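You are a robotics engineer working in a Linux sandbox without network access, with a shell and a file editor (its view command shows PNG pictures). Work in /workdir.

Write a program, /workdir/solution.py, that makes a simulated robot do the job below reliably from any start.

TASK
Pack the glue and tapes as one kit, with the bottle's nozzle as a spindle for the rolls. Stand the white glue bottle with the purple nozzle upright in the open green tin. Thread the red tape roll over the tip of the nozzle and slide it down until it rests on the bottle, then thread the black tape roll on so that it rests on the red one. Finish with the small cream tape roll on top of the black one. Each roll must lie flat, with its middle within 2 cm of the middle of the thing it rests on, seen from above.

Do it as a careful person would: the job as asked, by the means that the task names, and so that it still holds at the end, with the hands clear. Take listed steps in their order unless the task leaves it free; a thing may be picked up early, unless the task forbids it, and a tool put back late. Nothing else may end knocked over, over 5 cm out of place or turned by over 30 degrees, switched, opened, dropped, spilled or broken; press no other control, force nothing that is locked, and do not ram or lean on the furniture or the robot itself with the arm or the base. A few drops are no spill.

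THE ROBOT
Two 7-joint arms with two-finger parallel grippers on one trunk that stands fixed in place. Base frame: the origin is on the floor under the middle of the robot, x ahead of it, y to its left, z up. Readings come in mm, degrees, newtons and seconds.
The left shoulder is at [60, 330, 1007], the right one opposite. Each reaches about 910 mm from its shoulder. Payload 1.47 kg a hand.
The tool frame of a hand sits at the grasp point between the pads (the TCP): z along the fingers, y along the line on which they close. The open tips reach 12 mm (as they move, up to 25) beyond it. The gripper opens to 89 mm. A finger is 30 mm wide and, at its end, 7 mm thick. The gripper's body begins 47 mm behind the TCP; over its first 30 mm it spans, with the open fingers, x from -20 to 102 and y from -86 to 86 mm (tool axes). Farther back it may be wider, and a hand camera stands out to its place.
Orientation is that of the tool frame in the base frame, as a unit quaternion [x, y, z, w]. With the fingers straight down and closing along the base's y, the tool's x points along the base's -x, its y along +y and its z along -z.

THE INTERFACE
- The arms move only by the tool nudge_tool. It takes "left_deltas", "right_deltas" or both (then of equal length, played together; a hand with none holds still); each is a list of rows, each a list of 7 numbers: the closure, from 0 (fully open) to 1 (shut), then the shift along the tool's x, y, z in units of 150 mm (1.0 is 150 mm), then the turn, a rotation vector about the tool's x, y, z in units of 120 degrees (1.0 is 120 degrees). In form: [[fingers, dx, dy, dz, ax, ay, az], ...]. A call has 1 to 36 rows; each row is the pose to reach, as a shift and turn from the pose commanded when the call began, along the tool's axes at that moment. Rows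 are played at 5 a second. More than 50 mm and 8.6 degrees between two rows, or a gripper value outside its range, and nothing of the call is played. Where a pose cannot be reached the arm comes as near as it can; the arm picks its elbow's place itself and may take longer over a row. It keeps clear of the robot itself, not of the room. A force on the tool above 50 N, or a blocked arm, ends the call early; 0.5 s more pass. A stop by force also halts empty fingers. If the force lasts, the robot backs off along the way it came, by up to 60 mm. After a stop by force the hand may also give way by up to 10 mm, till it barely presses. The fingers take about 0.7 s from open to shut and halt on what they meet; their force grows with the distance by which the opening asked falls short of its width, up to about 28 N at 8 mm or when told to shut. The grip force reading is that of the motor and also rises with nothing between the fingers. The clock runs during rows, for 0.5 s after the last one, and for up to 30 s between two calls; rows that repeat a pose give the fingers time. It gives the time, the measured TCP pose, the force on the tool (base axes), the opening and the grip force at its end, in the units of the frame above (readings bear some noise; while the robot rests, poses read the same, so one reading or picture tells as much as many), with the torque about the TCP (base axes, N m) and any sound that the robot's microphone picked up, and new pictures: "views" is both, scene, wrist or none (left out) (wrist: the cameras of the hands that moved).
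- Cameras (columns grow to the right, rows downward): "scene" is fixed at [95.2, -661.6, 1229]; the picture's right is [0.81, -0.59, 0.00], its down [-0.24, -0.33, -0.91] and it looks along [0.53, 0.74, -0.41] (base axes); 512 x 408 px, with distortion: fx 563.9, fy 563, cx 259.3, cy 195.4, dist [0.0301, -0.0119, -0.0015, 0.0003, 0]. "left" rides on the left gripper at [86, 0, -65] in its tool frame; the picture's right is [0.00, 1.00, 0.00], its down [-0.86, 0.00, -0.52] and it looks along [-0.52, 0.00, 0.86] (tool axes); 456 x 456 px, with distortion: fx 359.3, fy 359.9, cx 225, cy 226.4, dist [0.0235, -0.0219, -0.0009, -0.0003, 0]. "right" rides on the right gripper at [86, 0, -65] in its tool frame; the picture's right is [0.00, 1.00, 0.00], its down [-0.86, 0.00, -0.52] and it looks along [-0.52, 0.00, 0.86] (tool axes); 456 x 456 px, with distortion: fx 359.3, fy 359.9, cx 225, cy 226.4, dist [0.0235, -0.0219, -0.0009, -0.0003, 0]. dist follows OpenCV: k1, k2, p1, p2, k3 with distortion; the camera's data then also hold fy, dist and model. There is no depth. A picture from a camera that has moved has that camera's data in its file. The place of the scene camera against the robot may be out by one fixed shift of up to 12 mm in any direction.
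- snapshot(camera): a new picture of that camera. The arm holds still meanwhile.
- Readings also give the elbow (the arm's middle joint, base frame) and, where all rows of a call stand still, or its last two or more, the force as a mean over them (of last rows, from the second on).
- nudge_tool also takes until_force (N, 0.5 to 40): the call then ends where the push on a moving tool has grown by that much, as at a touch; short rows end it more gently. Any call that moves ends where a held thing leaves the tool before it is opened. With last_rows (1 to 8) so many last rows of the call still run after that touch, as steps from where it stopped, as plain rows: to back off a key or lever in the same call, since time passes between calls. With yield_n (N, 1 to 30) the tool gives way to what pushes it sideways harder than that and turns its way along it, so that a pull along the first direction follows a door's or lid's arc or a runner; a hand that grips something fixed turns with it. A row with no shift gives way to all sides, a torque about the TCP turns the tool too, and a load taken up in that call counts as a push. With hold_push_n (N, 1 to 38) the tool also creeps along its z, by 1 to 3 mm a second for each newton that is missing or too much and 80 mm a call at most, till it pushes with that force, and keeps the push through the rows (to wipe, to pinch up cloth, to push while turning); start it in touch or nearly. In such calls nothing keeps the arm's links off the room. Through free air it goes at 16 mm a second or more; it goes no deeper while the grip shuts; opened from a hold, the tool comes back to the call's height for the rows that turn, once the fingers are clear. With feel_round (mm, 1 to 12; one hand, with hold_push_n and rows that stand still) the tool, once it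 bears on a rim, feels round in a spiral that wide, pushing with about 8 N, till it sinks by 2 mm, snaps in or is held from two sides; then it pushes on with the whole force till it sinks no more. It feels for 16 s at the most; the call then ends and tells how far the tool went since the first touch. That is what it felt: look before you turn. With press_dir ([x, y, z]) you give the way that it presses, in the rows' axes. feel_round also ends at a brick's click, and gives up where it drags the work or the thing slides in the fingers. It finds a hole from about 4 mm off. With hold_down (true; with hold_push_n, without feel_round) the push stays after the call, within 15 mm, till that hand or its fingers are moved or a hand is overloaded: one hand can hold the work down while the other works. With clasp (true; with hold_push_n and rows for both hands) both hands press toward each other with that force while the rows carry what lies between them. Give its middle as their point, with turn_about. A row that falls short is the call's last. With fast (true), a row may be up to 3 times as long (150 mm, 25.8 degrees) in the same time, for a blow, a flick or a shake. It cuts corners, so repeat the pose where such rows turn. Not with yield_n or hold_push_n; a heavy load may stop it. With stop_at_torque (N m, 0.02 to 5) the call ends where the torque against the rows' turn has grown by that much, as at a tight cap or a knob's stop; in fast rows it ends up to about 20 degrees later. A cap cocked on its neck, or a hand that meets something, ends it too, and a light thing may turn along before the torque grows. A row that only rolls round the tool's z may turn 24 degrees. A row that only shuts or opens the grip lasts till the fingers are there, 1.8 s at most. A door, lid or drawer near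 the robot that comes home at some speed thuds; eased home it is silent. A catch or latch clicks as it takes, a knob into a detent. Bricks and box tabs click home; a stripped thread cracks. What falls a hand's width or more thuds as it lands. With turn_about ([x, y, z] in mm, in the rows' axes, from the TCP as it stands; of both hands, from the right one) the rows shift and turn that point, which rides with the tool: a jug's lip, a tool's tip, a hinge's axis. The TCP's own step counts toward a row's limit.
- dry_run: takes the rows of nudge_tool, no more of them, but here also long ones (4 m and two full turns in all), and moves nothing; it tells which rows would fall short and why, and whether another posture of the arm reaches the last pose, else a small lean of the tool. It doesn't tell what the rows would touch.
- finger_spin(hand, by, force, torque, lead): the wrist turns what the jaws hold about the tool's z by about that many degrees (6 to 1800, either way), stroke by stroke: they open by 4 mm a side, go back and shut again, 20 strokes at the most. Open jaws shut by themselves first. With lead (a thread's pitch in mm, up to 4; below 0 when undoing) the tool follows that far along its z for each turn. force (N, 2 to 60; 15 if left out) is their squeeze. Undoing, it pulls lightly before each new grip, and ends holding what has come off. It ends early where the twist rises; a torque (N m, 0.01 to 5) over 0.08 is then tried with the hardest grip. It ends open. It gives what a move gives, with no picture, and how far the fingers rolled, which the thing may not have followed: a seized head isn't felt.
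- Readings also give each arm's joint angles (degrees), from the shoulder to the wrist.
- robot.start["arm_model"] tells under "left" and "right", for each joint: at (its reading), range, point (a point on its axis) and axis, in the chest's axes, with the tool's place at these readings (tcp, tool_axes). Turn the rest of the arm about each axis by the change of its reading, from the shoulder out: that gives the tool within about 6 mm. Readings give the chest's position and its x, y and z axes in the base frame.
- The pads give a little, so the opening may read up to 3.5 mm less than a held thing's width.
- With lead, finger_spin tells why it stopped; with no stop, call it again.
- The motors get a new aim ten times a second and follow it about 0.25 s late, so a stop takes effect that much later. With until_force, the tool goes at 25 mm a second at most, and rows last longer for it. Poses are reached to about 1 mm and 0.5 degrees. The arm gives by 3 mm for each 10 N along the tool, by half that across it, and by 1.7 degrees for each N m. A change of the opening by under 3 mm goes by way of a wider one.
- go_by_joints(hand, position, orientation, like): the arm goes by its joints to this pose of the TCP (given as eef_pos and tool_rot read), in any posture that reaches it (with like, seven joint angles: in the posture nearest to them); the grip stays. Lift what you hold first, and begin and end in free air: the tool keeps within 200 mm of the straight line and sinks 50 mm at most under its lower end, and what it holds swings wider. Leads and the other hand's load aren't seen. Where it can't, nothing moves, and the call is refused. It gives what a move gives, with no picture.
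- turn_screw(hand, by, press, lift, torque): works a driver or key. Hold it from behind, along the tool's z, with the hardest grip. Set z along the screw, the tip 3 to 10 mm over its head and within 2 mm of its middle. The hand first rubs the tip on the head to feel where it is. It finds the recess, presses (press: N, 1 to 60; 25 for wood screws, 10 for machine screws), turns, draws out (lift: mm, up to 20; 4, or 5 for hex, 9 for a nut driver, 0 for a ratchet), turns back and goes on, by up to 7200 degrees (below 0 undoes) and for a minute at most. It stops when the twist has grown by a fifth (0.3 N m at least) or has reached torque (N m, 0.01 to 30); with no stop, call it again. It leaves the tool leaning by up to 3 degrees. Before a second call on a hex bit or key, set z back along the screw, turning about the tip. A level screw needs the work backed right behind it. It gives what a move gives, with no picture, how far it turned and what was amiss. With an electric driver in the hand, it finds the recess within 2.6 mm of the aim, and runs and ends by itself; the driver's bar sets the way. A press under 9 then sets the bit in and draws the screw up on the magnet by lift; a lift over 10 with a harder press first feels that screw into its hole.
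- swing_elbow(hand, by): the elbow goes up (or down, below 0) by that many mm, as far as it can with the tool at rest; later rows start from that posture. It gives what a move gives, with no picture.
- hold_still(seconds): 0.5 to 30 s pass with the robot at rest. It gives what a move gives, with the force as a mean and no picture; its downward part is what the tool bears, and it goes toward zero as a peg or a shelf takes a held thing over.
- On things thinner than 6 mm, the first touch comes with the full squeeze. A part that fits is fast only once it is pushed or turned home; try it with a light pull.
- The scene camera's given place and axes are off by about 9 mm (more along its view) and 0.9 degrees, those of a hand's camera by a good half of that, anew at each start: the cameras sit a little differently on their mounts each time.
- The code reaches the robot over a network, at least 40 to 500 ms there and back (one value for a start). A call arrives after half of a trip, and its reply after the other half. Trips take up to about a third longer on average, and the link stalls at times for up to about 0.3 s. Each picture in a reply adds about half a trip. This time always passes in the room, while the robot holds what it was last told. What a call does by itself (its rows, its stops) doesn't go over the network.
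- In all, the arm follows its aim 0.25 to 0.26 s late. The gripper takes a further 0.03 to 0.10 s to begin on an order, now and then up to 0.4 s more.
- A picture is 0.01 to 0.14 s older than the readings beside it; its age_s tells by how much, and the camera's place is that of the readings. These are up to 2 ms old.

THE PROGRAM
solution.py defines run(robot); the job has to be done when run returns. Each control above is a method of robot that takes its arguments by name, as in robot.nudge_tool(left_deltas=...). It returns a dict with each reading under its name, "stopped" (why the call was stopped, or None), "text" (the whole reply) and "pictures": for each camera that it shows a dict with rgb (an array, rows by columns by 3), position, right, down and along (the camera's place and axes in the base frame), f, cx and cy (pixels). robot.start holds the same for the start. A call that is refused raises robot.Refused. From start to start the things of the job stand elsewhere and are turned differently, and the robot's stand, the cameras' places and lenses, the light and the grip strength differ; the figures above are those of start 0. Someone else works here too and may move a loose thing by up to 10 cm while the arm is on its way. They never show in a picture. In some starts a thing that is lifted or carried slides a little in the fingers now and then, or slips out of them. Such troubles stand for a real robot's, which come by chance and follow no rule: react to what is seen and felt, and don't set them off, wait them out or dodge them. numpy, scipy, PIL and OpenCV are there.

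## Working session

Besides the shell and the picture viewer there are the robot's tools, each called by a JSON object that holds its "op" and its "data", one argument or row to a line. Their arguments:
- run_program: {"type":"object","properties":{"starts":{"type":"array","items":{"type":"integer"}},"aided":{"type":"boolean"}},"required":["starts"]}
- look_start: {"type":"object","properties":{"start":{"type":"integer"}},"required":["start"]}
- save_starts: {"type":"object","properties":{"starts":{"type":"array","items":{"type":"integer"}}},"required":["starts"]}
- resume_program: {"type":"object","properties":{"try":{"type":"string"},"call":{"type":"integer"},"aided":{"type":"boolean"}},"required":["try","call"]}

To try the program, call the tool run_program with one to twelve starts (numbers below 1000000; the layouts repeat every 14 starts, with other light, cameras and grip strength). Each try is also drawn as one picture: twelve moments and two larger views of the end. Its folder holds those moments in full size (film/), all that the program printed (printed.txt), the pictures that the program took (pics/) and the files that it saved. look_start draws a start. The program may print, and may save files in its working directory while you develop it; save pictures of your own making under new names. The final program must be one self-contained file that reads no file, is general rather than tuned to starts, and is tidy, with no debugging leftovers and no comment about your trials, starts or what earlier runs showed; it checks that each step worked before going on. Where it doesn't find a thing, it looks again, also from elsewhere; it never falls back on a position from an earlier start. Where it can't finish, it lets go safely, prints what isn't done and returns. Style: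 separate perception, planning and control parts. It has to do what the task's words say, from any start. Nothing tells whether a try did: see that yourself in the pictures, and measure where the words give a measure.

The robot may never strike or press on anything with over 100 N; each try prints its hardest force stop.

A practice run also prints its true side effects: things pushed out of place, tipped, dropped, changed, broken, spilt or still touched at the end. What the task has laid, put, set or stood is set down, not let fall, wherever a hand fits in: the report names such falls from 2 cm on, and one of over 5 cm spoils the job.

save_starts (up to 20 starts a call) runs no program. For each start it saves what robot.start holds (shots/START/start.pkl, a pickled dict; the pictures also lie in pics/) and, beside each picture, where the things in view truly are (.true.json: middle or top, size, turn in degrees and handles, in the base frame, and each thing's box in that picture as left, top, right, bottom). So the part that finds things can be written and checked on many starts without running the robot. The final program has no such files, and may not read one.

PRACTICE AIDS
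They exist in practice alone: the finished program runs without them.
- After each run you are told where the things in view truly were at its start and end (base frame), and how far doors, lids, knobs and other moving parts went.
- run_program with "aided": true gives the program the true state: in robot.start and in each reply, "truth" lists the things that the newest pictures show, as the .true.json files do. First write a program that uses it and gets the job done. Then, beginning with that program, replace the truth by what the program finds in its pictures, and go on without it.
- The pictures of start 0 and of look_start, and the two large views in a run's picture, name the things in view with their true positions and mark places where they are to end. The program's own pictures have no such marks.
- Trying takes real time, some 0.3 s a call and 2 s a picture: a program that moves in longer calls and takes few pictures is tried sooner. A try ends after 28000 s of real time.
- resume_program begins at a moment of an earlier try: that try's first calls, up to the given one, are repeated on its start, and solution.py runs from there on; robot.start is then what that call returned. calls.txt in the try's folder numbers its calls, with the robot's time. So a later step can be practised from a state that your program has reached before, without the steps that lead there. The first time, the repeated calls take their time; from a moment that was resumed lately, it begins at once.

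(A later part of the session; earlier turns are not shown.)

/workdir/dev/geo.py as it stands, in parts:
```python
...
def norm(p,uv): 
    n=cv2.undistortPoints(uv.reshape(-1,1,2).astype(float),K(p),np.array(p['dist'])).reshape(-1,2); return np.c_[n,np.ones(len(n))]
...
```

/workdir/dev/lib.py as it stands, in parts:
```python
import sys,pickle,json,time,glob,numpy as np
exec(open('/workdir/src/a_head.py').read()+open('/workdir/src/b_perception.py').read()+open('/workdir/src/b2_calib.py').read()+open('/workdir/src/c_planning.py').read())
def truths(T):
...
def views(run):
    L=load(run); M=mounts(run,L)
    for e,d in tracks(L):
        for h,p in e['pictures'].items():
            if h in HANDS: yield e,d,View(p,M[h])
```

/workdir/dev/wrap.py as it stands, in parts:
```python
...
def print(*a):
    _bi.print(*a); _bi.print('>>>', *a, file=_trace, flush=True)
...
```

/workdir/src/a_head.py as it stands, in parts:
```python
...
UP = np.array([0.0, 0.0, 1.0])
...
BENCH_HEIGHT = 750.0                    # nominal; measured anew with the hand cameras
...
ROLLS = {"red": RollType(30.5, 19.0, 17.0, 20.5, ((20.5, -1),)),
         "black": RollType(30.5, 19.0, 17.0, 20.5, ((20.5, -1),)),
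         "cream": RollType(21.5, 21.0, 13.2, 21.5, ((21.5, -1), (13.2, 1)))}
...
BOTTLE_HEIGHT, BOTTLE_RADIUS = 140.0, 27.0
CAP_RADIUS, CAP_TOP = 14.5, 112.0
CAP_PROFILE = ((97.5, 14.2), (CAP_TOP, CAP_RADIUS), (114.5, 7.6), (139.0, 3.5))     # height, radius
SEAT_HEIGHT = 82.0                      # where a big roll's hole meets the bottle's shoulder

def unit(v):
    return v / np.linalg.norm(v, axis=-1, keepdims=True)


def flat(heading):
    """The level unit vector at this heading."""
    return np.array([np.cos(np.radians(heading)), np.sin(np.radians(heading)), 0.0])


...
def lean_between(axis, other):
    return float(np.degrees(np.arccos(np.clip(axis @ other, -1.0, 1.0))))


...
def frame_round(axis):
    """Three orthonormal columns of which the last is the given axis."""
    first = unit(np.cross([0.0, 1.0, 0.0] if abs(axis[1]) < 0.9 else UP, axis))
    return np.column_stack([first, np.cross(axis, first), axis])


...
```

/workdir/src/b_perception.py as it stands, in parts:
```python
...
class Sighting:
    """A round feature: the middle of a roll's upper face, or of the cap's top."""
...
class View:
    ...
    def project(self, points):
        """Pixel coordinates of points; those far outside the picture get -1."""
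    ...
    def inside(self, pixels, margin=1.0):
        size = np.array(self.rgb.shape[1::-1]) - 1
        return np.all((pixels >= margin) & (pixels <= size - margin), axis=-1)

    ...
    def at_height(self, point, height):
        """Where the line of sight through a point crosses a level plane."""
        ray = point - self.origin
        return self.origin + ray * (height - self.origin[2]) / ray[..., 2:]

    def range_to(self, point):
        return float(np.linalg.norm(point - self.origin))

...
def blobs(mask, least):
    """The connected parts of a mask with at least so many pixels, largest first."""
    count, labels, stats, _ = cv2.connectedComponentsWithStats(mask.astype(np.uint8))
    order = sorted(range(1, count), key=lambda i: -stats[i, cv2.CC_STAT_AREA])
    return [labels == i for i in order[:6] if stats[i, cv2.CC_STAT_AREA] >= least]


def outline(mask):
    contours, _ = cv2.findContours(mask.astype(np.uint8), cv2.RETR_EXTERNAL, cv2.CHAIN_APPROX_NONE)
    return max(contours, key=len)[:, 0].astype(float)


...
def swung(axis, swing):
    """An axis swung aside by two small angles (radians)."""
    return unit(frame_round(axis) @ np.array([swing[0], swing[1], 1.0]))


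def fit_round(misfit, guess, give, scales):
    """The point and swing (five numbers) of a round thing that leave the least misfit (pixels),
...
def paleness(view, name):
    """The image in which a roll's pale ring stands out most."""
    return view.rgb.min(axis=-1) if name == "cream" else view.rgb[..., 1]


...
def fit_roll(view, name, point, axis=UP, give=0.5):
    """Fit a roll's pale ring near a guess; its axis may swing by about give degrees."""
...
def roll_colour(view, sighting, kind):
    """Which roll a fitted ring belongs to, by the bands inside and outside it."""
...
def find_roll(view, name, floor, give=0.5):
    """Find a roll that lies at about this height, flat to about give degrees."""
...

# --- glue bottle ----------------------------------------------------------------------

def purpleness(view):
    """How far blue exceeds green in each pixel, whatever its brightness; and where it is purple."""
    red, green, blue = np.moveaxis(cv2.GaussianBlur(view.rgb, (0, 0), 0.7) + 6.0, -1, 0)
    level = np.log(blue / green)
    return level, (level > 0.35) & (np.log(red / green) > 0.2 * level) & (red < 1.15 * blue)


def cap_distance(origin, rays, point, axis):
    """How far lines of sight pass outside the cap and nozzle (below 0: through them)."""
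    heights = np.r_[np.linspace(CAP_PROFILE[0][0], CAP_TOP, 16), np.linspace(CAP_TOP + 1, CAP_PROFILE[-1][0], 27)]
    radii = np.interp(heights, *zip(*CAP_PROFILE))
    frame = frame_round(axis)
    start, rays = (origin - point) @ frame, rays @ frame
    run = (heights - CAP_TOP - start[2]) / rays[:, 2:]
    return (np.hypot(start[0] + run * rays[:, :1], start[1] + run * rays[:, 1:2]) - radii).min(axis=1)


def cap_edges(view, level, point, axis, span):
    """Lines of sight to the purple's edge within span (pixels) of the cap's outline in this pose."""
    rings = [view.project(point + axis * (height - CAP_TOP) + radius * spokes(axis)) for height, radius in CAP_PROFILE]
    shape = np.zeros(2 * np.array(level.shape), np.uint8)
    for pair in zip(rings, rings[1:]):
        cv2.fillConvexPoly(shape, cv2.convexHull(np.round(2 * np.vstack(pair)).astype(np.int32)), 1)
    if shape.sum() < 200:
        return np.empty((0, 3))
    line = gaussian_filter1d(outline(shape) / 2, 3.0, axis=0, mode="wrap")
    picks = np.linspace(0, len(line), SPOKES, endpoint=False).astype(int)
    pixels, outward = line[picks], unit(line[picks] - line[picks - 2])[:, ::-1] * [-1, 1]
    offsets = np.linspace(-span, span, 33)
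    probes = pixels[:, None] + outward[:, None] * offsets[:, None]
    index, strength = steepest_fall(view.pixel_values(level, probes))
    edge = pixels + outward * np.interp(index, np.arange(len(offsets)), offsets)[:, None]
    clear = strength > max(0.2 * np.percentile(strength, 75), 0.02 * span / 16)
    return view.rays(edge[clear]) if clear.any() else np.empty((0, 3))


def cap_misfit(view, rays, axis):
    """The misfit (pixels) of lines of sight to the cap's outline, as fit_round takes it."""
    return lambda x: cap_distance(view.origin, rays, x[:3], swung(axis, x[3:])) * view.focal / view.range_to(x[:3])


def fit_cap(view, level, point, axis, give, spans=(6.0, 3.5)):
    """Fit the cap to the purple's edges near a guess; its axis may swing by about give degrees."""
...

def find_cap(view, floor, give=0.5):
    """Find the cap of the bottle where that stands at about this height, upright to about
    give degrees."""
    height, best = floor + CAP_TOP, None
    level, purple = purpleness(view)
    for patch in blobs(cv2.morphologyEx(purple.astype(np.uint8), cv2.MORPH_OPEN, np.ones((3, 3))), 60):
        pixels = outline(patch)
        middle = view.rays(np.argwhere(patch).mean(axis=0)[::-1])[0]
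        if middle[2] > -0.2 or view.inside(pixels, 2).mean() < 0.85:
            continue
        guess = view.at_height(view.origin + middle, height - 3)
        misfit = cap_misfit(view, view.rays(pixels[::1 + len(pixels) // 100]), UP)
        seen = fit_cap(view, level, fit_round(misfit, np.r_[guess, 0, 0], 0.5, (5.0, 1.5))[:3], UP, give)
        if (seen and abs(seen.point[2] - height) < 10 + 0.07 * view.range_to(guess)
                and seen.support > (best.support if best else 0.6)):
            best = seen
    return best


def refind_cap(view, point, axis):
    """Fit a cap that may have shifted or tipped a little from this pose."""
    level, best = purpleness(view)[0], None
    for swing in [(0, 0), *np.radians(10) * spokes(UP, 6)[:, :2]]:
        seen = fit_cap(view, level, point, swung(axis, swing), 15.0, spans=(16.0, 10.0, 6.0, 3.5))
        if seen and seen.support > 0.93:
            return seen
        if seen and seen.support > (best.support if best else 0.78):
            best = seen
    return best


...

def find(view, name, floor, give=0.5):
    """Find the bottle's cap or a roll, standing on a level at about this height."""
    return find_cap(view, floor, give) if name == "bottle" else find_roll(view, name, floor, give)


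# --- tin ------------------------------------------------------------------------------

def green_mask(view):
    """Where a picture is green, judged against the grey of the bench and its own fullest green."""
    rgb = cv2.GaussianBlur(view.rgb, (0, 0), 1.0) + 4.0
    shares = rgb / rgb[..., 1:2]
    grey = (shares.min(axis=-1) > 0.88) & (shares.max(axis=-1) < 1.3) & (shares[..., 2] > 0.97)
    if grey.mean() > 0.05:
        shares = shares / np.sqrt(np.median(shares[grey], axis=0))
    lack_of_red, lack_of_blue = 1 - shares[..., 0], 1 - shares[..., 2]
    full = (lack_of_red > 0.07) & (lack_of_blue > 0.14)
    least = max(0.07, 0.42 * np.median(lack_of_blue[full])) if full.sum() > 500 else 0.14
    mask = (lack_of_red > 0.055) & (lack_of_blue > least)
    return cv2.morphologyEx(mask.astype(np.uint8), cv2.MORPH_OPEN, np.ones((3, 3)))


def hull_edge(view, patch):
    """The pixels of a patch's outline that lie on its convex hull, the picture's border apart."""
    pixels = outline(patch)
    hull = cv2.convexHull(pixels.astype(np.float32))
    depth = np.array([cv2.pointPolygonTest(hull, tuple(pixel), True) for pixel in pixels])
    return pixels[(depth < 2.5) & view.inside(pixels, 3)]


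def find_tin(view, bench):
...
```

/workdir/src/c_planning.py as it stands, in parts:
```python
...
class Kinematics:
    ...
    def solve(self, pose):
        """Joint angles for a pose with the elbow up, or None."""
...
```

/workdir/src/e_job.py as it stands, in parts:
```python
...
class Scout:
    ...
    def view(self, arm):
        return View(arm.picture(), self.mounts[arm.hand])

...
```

```bash
cd /workdir; python - <<'E'
s=open('src/b_perception.py').read()
a=s.index('def cap_distance('); b=s.index('def cap_edges(')
s=s[:a]+'''def cap_distance(origin, rays, point, axis):
    """How far lines of sight pass outside the cap and nozzle (below 0: through them)."""
    heights, radii = np.transpose(CAP_PROFILE)
    nearest = origin - point + rays * (rays @ (point - origin))[:, None]
    runs = np.linspace(-30, 30, 151)
    along = (nearest @ axis)[:, None] + (rays @ axis)[:, None] * runs
    across = np.sqrt(np.abs(np.sum(nearest ** 2, axis=1)[:, None] + runs ** 2 - along ** 2))
    height = along + CAP_TOP
    past_ends = np.maximum(heights[0] - height, height - heights[-1])
    return np.maximum(across - np.interp(height, heights, radii), past_ends).min(axis=1)


'''+s[b:]
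a=s.index('def find_cap('); b=s.index('def refind_cap(')
s=s[:a]+'''def purple_patches(view, purple):
    """For each purple patch in full view: its area, and lines of sight to its middle and outline."""
    for patch in blobs(cv2.morphologyEx(purple.astype(np.uint8), cv2.MORPH_OPEN, np.ones((3, 3))), 60):
        pixels = outline(patch)
        if view.inside(pixels, 2).mean() > 0.85:
            middle = view.rays(np.argwhere(patch).mean(axis=0)[::-1])[0]
            yield patch.sum(), middle, view.rays(pixels[::1 + len(pixels) // 100])


def find_cap(view, floor):
    """Find the cap of the bottle where that stands upright at about this height."""
    height, best = floor + CAP_TOP, None
    level, purple = purpleness(view)
    for _, middle, rays in purple_patches(view, purple):
        if middle[2] > -0.2:
            continue
        guess = view.at_height(view.origin + middle, height - 3)
        rough = fit_round(cap_misfit(view, rays, UP), np.r_[guess, 0, 0], 0.5, (5.0, 1.5))
        seen = fit_cap(view, level, rough[:3], UP, 0.5)
        if (seen and abs(seen.point[2] - height) < 10 + 0.07 * view.range_to(guess)
                and seen.support > (best.support if best else 0.6)):
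            best = seen
    return best


def cap_poses(view):
    """The poses that the cap may have in a picture, whichever way the bottle lies."""
    level, purple = purpleness(view)
    for area, middle, rays in purple_patches(view, purple):
        point = view.origin + middle * view.focal * np.sqrt(CAP_AREA / area)
        if point[2] < BENCH_HEIGHT - 100:
            continue
        toward_tip = unit(rays[np.argmin(rays @ middle)] - middle)
        for lean in np.radians([20, 60, 110]):
            axis = unit(np.sin(lean) * toward_tip - np.cos(lean) * middle)
            rough = fit_round(cap_misfit(view, rays, axis), np.r_[point, 0, 0], 30.0, (5.0, 1.5))
            seen = fit_cap(view, level, rough[:3], swung(axis, rough[3:]), 30.0)
            if seen and seen.support > 0.7:
                yield seen


'''+s[b:]
a=s.index('# --- glue bottle')
s=s[:a]+'''def ellipses(view, image):
    """The elliptic outlines in an image: for each, the line of sight to its middle, its angular
    radius, and the two axes that a circle with this outline may have."""
    for level in np.geomspace(20, 240, 12):
        contours, _ = cv2.findContours((image > level).astype(np.uint8), cv2.RETR_LIST, cv2.CHAIN_APPROX_NONE)
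        for contour in (contour for contour in contours if 45 < len(contour) < 600):
            rays = view.rays(contour)
            frame = frame_round(unit(rays.mean(axis=0)))
            points = view.focal * (rays @ frame[:, :2]) / (rays @ frame[:, 2:])
            centre, size, angle = cv2.fitEllipse(points.astype(np.float32))
            radii, axes = np.array(size) / 2, np.column_stack([flat(angle)[:2], flat(angle + 90)[:2]])
            if not 0.25 * radii[1] < radii[0] <= radii[1]:
                continue
            errors = (np.linalg.norm((points - centre) @ axes / radii, axis=1) - 1) * radii[0]
            if np.percentile(np.abs(errors), 80) < 0.6 + 0.02 * radii[0]:
                middle, squash = unit(frame @ np.r_[centre, view.focal]), radii[0] / radii[1]
                aside = np.sqrt(1 - squash ** 2) * frame[:, :2] @ axes[:, 0]
                yield middle, radii[1] / view.focal, [unit(side * aside - squash * middle) for side in (1, -1)]


def roll_poses(view, name):
    """The poses that a roll may have in a picture, whichever way it lies."""
    tried = []
    for middle, size, axes in ellipses(view, cv2.GaussianBlur(paleness(view, name), (0, 0), 0.7)):
        for radius, _ in ROLLS[name].edges:
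            point = view.origin + middle * radius / size
            for axis in axes:
                known = any(np.linalg.norm(point - old.point) < 0.06 * view.range_to(point)
                            and lean_between(axis, old.axis) < 12 for old in tried)
                if known or not -30 < point[2] - BENCH_HEIGHT < BOTTLE_HEIGHT + 40:
                    continue
                seen = fit_roll(view, name, point, axis, give=30.0)
                tried += [seen] if seen else []
                if seen and roll_colour(view, seen, ROLLS[name]) == name:
                    yield seen


'''+s[a:]
a=s.index('def find(view'); b=s.index('# --- tin')
s=s[:a]+'''def find(view, name, floor, give=0.5):
    """Find the bottle's cap or a roll, standing on a level at about this height."""
    return find_cap(view, floor) if name == "bottle" else find_roll(view, name, floor, give)


def poses_of(view, name):
    """The poses that a picture allows for the bottle's cap or a roll that may lie any way."""
    return list(cap_poses(view) if name == "bottle" else roll_poses(view, name))


def agreed_pose(sightings):
    """The pose on which most views agree, from (view, sighting) pairs; None if no two do."""
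    def agreeing(one):
        return list({view: other for view, other in sorted(sightings, key=lambda pair: pair[1].support)
                     if np.linalg.norm(other.point - one.point) < 20 and lean_between(other.axis, one.axis) < 20}.items())

    def crossing(run):                  # each view is trusted across its line of sight, hardly along it
        points = [seen.point + run * seen.axis for _, seen in group]
        rays = [unit(point - view.origin) for point, (view, _) in zip(points, group)]
        weights = [np.eye(3) - 0.97 * np.outer(ray, ray) for ray in rays]
        return np.linalg.solve(sum(weights), sum(weight @ point for weight, point in zip(weights, points)))

    group = max((agreeing(one) for _, one in sightings), key=lambda group: sum(seen.support for _, seen in group), default=[])
    if len(group) < 2:
        return None
    return Sighting(crossing(0.0), unit(crossing(25.0) - crossing(0.0)), min(seen.support for _, seen in group))


'''+s[b:]
open('src/b_perception.py','w').write(s)
s=open('src/a_head.py').read()
s=s.replace('SEAT_HEIGHT = 82.0 ','CAP_AREA = 800.0                        # of its outline, about the same from all sides\nSEAT_HEIGHT = 82.0 ')
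open('src/a_head.py','w').write(s)
E
cat > dev/t_any.py <<'E'
exec(open('dev/lib.py').read())
np.set_printoptions(precision=2,suppress=True,linewidth=200)
run,name,lo,hi=sys.argv[1],sys.argv[2],int(sys.argv[3]),int(sys.argv[4]); P=[]
for e,d,v in views(run):
    if lo<=e['n']<=hi:
        t0=time.time(); S=poses_of(v,name); P+=[(v,s) for s in S]
        t=d.get(name); vis=t and v.inside(v.project(np.array(t['centre'])),20)
        if S or vis: print(e['n'],f'{time.time()-t0:.1f}s',t and (t['centre'],t['tilt']),' '.join(f'{s.point.round(0)}{s.axis}{s.support:.2f}' for s in S))
print(agreed_pose(P))
E
python dev/t_any.py 013_start5 bottle 34 80;  python dev/t_any.py 013_start11 red 1 60 | cut -c1-200 | tail -22; python dev/t_cap.py
```

```text
42 0.7s ([673.0, -185.0, 776.0], 90) [ 683. -228.  801.][ 0.24 -0.97 -0.09]0.97 [ 683. -228.  802.][ 0.24 -0.97 -0.09]0.96 [ 683. -228.  801.][ 0.24 -0.97 -0.1 ]0.97
45 0.8s ([673.0, -185.0, 776.0], 90) 
48 0.9s ([673.0, -185.0, 776.0], 90) 
54 0.0s ([673.0, -185.0, 776.0], 90) 
66 0.0s ([673.0, -185.0, 776.0], 90) 
78 0.8s ([673.0, -185.0, 776.0], 90) [ 683. -229.  803.][ 0.24 -0.97 -0.09]0.92 [ 683. -229.  804.][ 0.24 -0.97 -0.09]0.90 [ 683. -229.  802.][ 0.24 -0.96 -0.11]0.93
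Sighting(point=array([ 683.16, -228.48,  801.33]), axis=array([ 0.24, -0.96, -0.11]), support=np.float64(0.9305555555555556))
2 0.8s ([580.0, 314.0, 759.0], 0) [582. 313. 770.][0.01 0.01 1.  ]1.00 [583. 312. 770.][ 0.38 -0.31  0.87]1.00 [582. 313. 770.][0.01 0.01 1.  ]1.00 [583. 312. 770.][ 0.38 -0.31  0.87]1.00 [582. 313. 7
7 0.6s ([580.0, 314.0, 759.0], 0) [582. 313. 770.][0.01 0.01 1.  ]1.00 [583. 312. 770.][ 0.38 -0.31  0.87]1.00
14 0.6s ([580.0, 314.0, 759.0], 0) [581. 313. 770.][-0.15 -0.01  0.99]1.00 [581. 313. 770.][-0.16 -0.01  0.99]1.00 [581. 313. 770.][ 0.   -0.01  1.  ]1.00
15 0.8s ([580.0, 314.0, 759.0], 0) [582. 314. 770.][0.31 0.32 0.89]1.00 [582. 314. 770.][ 0. -0.  1.]1.00 [582. 314. 770.][0.31 0.32 0.89]1.00 [582. 314. 770.][-0. -0.  1.]1.00 [582. 314. 770.][0.31 0
16 0.5s ([580.0, 314.0, 759.0], 0) [581. 314. 768.][0.01 0.   1.  ]1.00 [582. 313. 767.][ 0.73 -0.4   0.55]1.00 [581. 314. 768.][ 0.01 -0.    1.  ]1.00 [582. 313. 767.][ 0.73 -0.41  0.55]1.00 [581. 31
17 0.6s ([580.0, 314.0, 759.0], 0) [582. 314. 769.][-0.    0.01  1.  ]1.00 [582. 313. 769.][ 0.13 -0.52  0.85]1.00 [582. 313. 769.][ 0.13 -0.52  0.85]1.00 [582. 314. 769.][-0.    0.01  1.  ]1.00 [582.
18 0.6s ([580.0, 314.0, 759.0], 0) [582. 314. 769.][0.05 0.31 0.95]1.00 [581. 314. 769.][-0.02  0.02  1.  ]1.00 [582. 314. 769.][0.05 0.31 0.95]1.00 [582. 314. 769.][0.05 0.31 0.95]1.00
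44 0.8s ([580.0, 314.0, 759.0], 0) [581. 313. 769.][-0.02 -0.01  1.  ]1.00 [582. 313. 769.][ 0.41 -0.03  0.91]1.00 [581. 313. 769.][-0.03 -0.01  1.  ]1.00 [582. 313. 769.][ 0.41 -0.03  0.91]1.00 [581.
45 0.9s ([580.0, 314.0, 759.0], 0) [581. 314. 769.][-0.05  0.    1.  ]1.00 [581. 314. 769.][-0.02  0.    1.  ]1.00 [582. 313. 768.][ 0.73 -0.09  0.67]1.00 [580. 314. 768.][-0.01 -0.    1.  ]1.00 [582.
46 0.2s ([580.0, 314.0, 759.0], 0) [580. 314. 768.][-0.  0.  1.]1.00 [583. 314. 766.][ 0.94 -0.11  0.32]1.00
48 0.2s ([580.0, 313.0, 830.0], 0) [580. 313. 838.][-0.  0.  1.]1.00 [583. 313. 836.][ 0.94 -0.11  0.32]1.00
51 0.1s ([471.0, 68.0, 785.0], 90) 
Sighting(point=array([581.57, 313.5 , 769.4 ]), axis=array([-0.01,  0.04,  1.  ]), support=1.0)
124.17479395866394 473
held 69 69 dz [-2.6 -1.4  0.   1.7  3. ] xy [1.6 2.5 5.7] tilt [0.4 0.9 2.2] sup [81.9 90.  97.2]
near 35 35 dz [-2.  -0.9  0.9  2.5  4.5] xy [1.3 1.8 2.8] tilt [0.4 0.9 1. ] sup [84.7 88.9 97.2]
mid 203 209 dz [-7.2 -2.1  1.7  5.7  8. ] xy [1.2 2.4 2.9] tilt [0.9 1.5 2.2] sup [66.7 83.3 95.8]
red 71 99 dz [-4.   2.1  5.1  8.  12.5] xy [1.1 1.7 2.4] tilt [0.7 1.3 1.8] sup [68.1 79.2 91.7]
far 57 61 dz [-10.9  -5.6   5.4  12.5  15.5] xy [1.5 2.9 5.3] tilt [0.5 1.  1.6] sup [69.4 89.7 97.2]
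```

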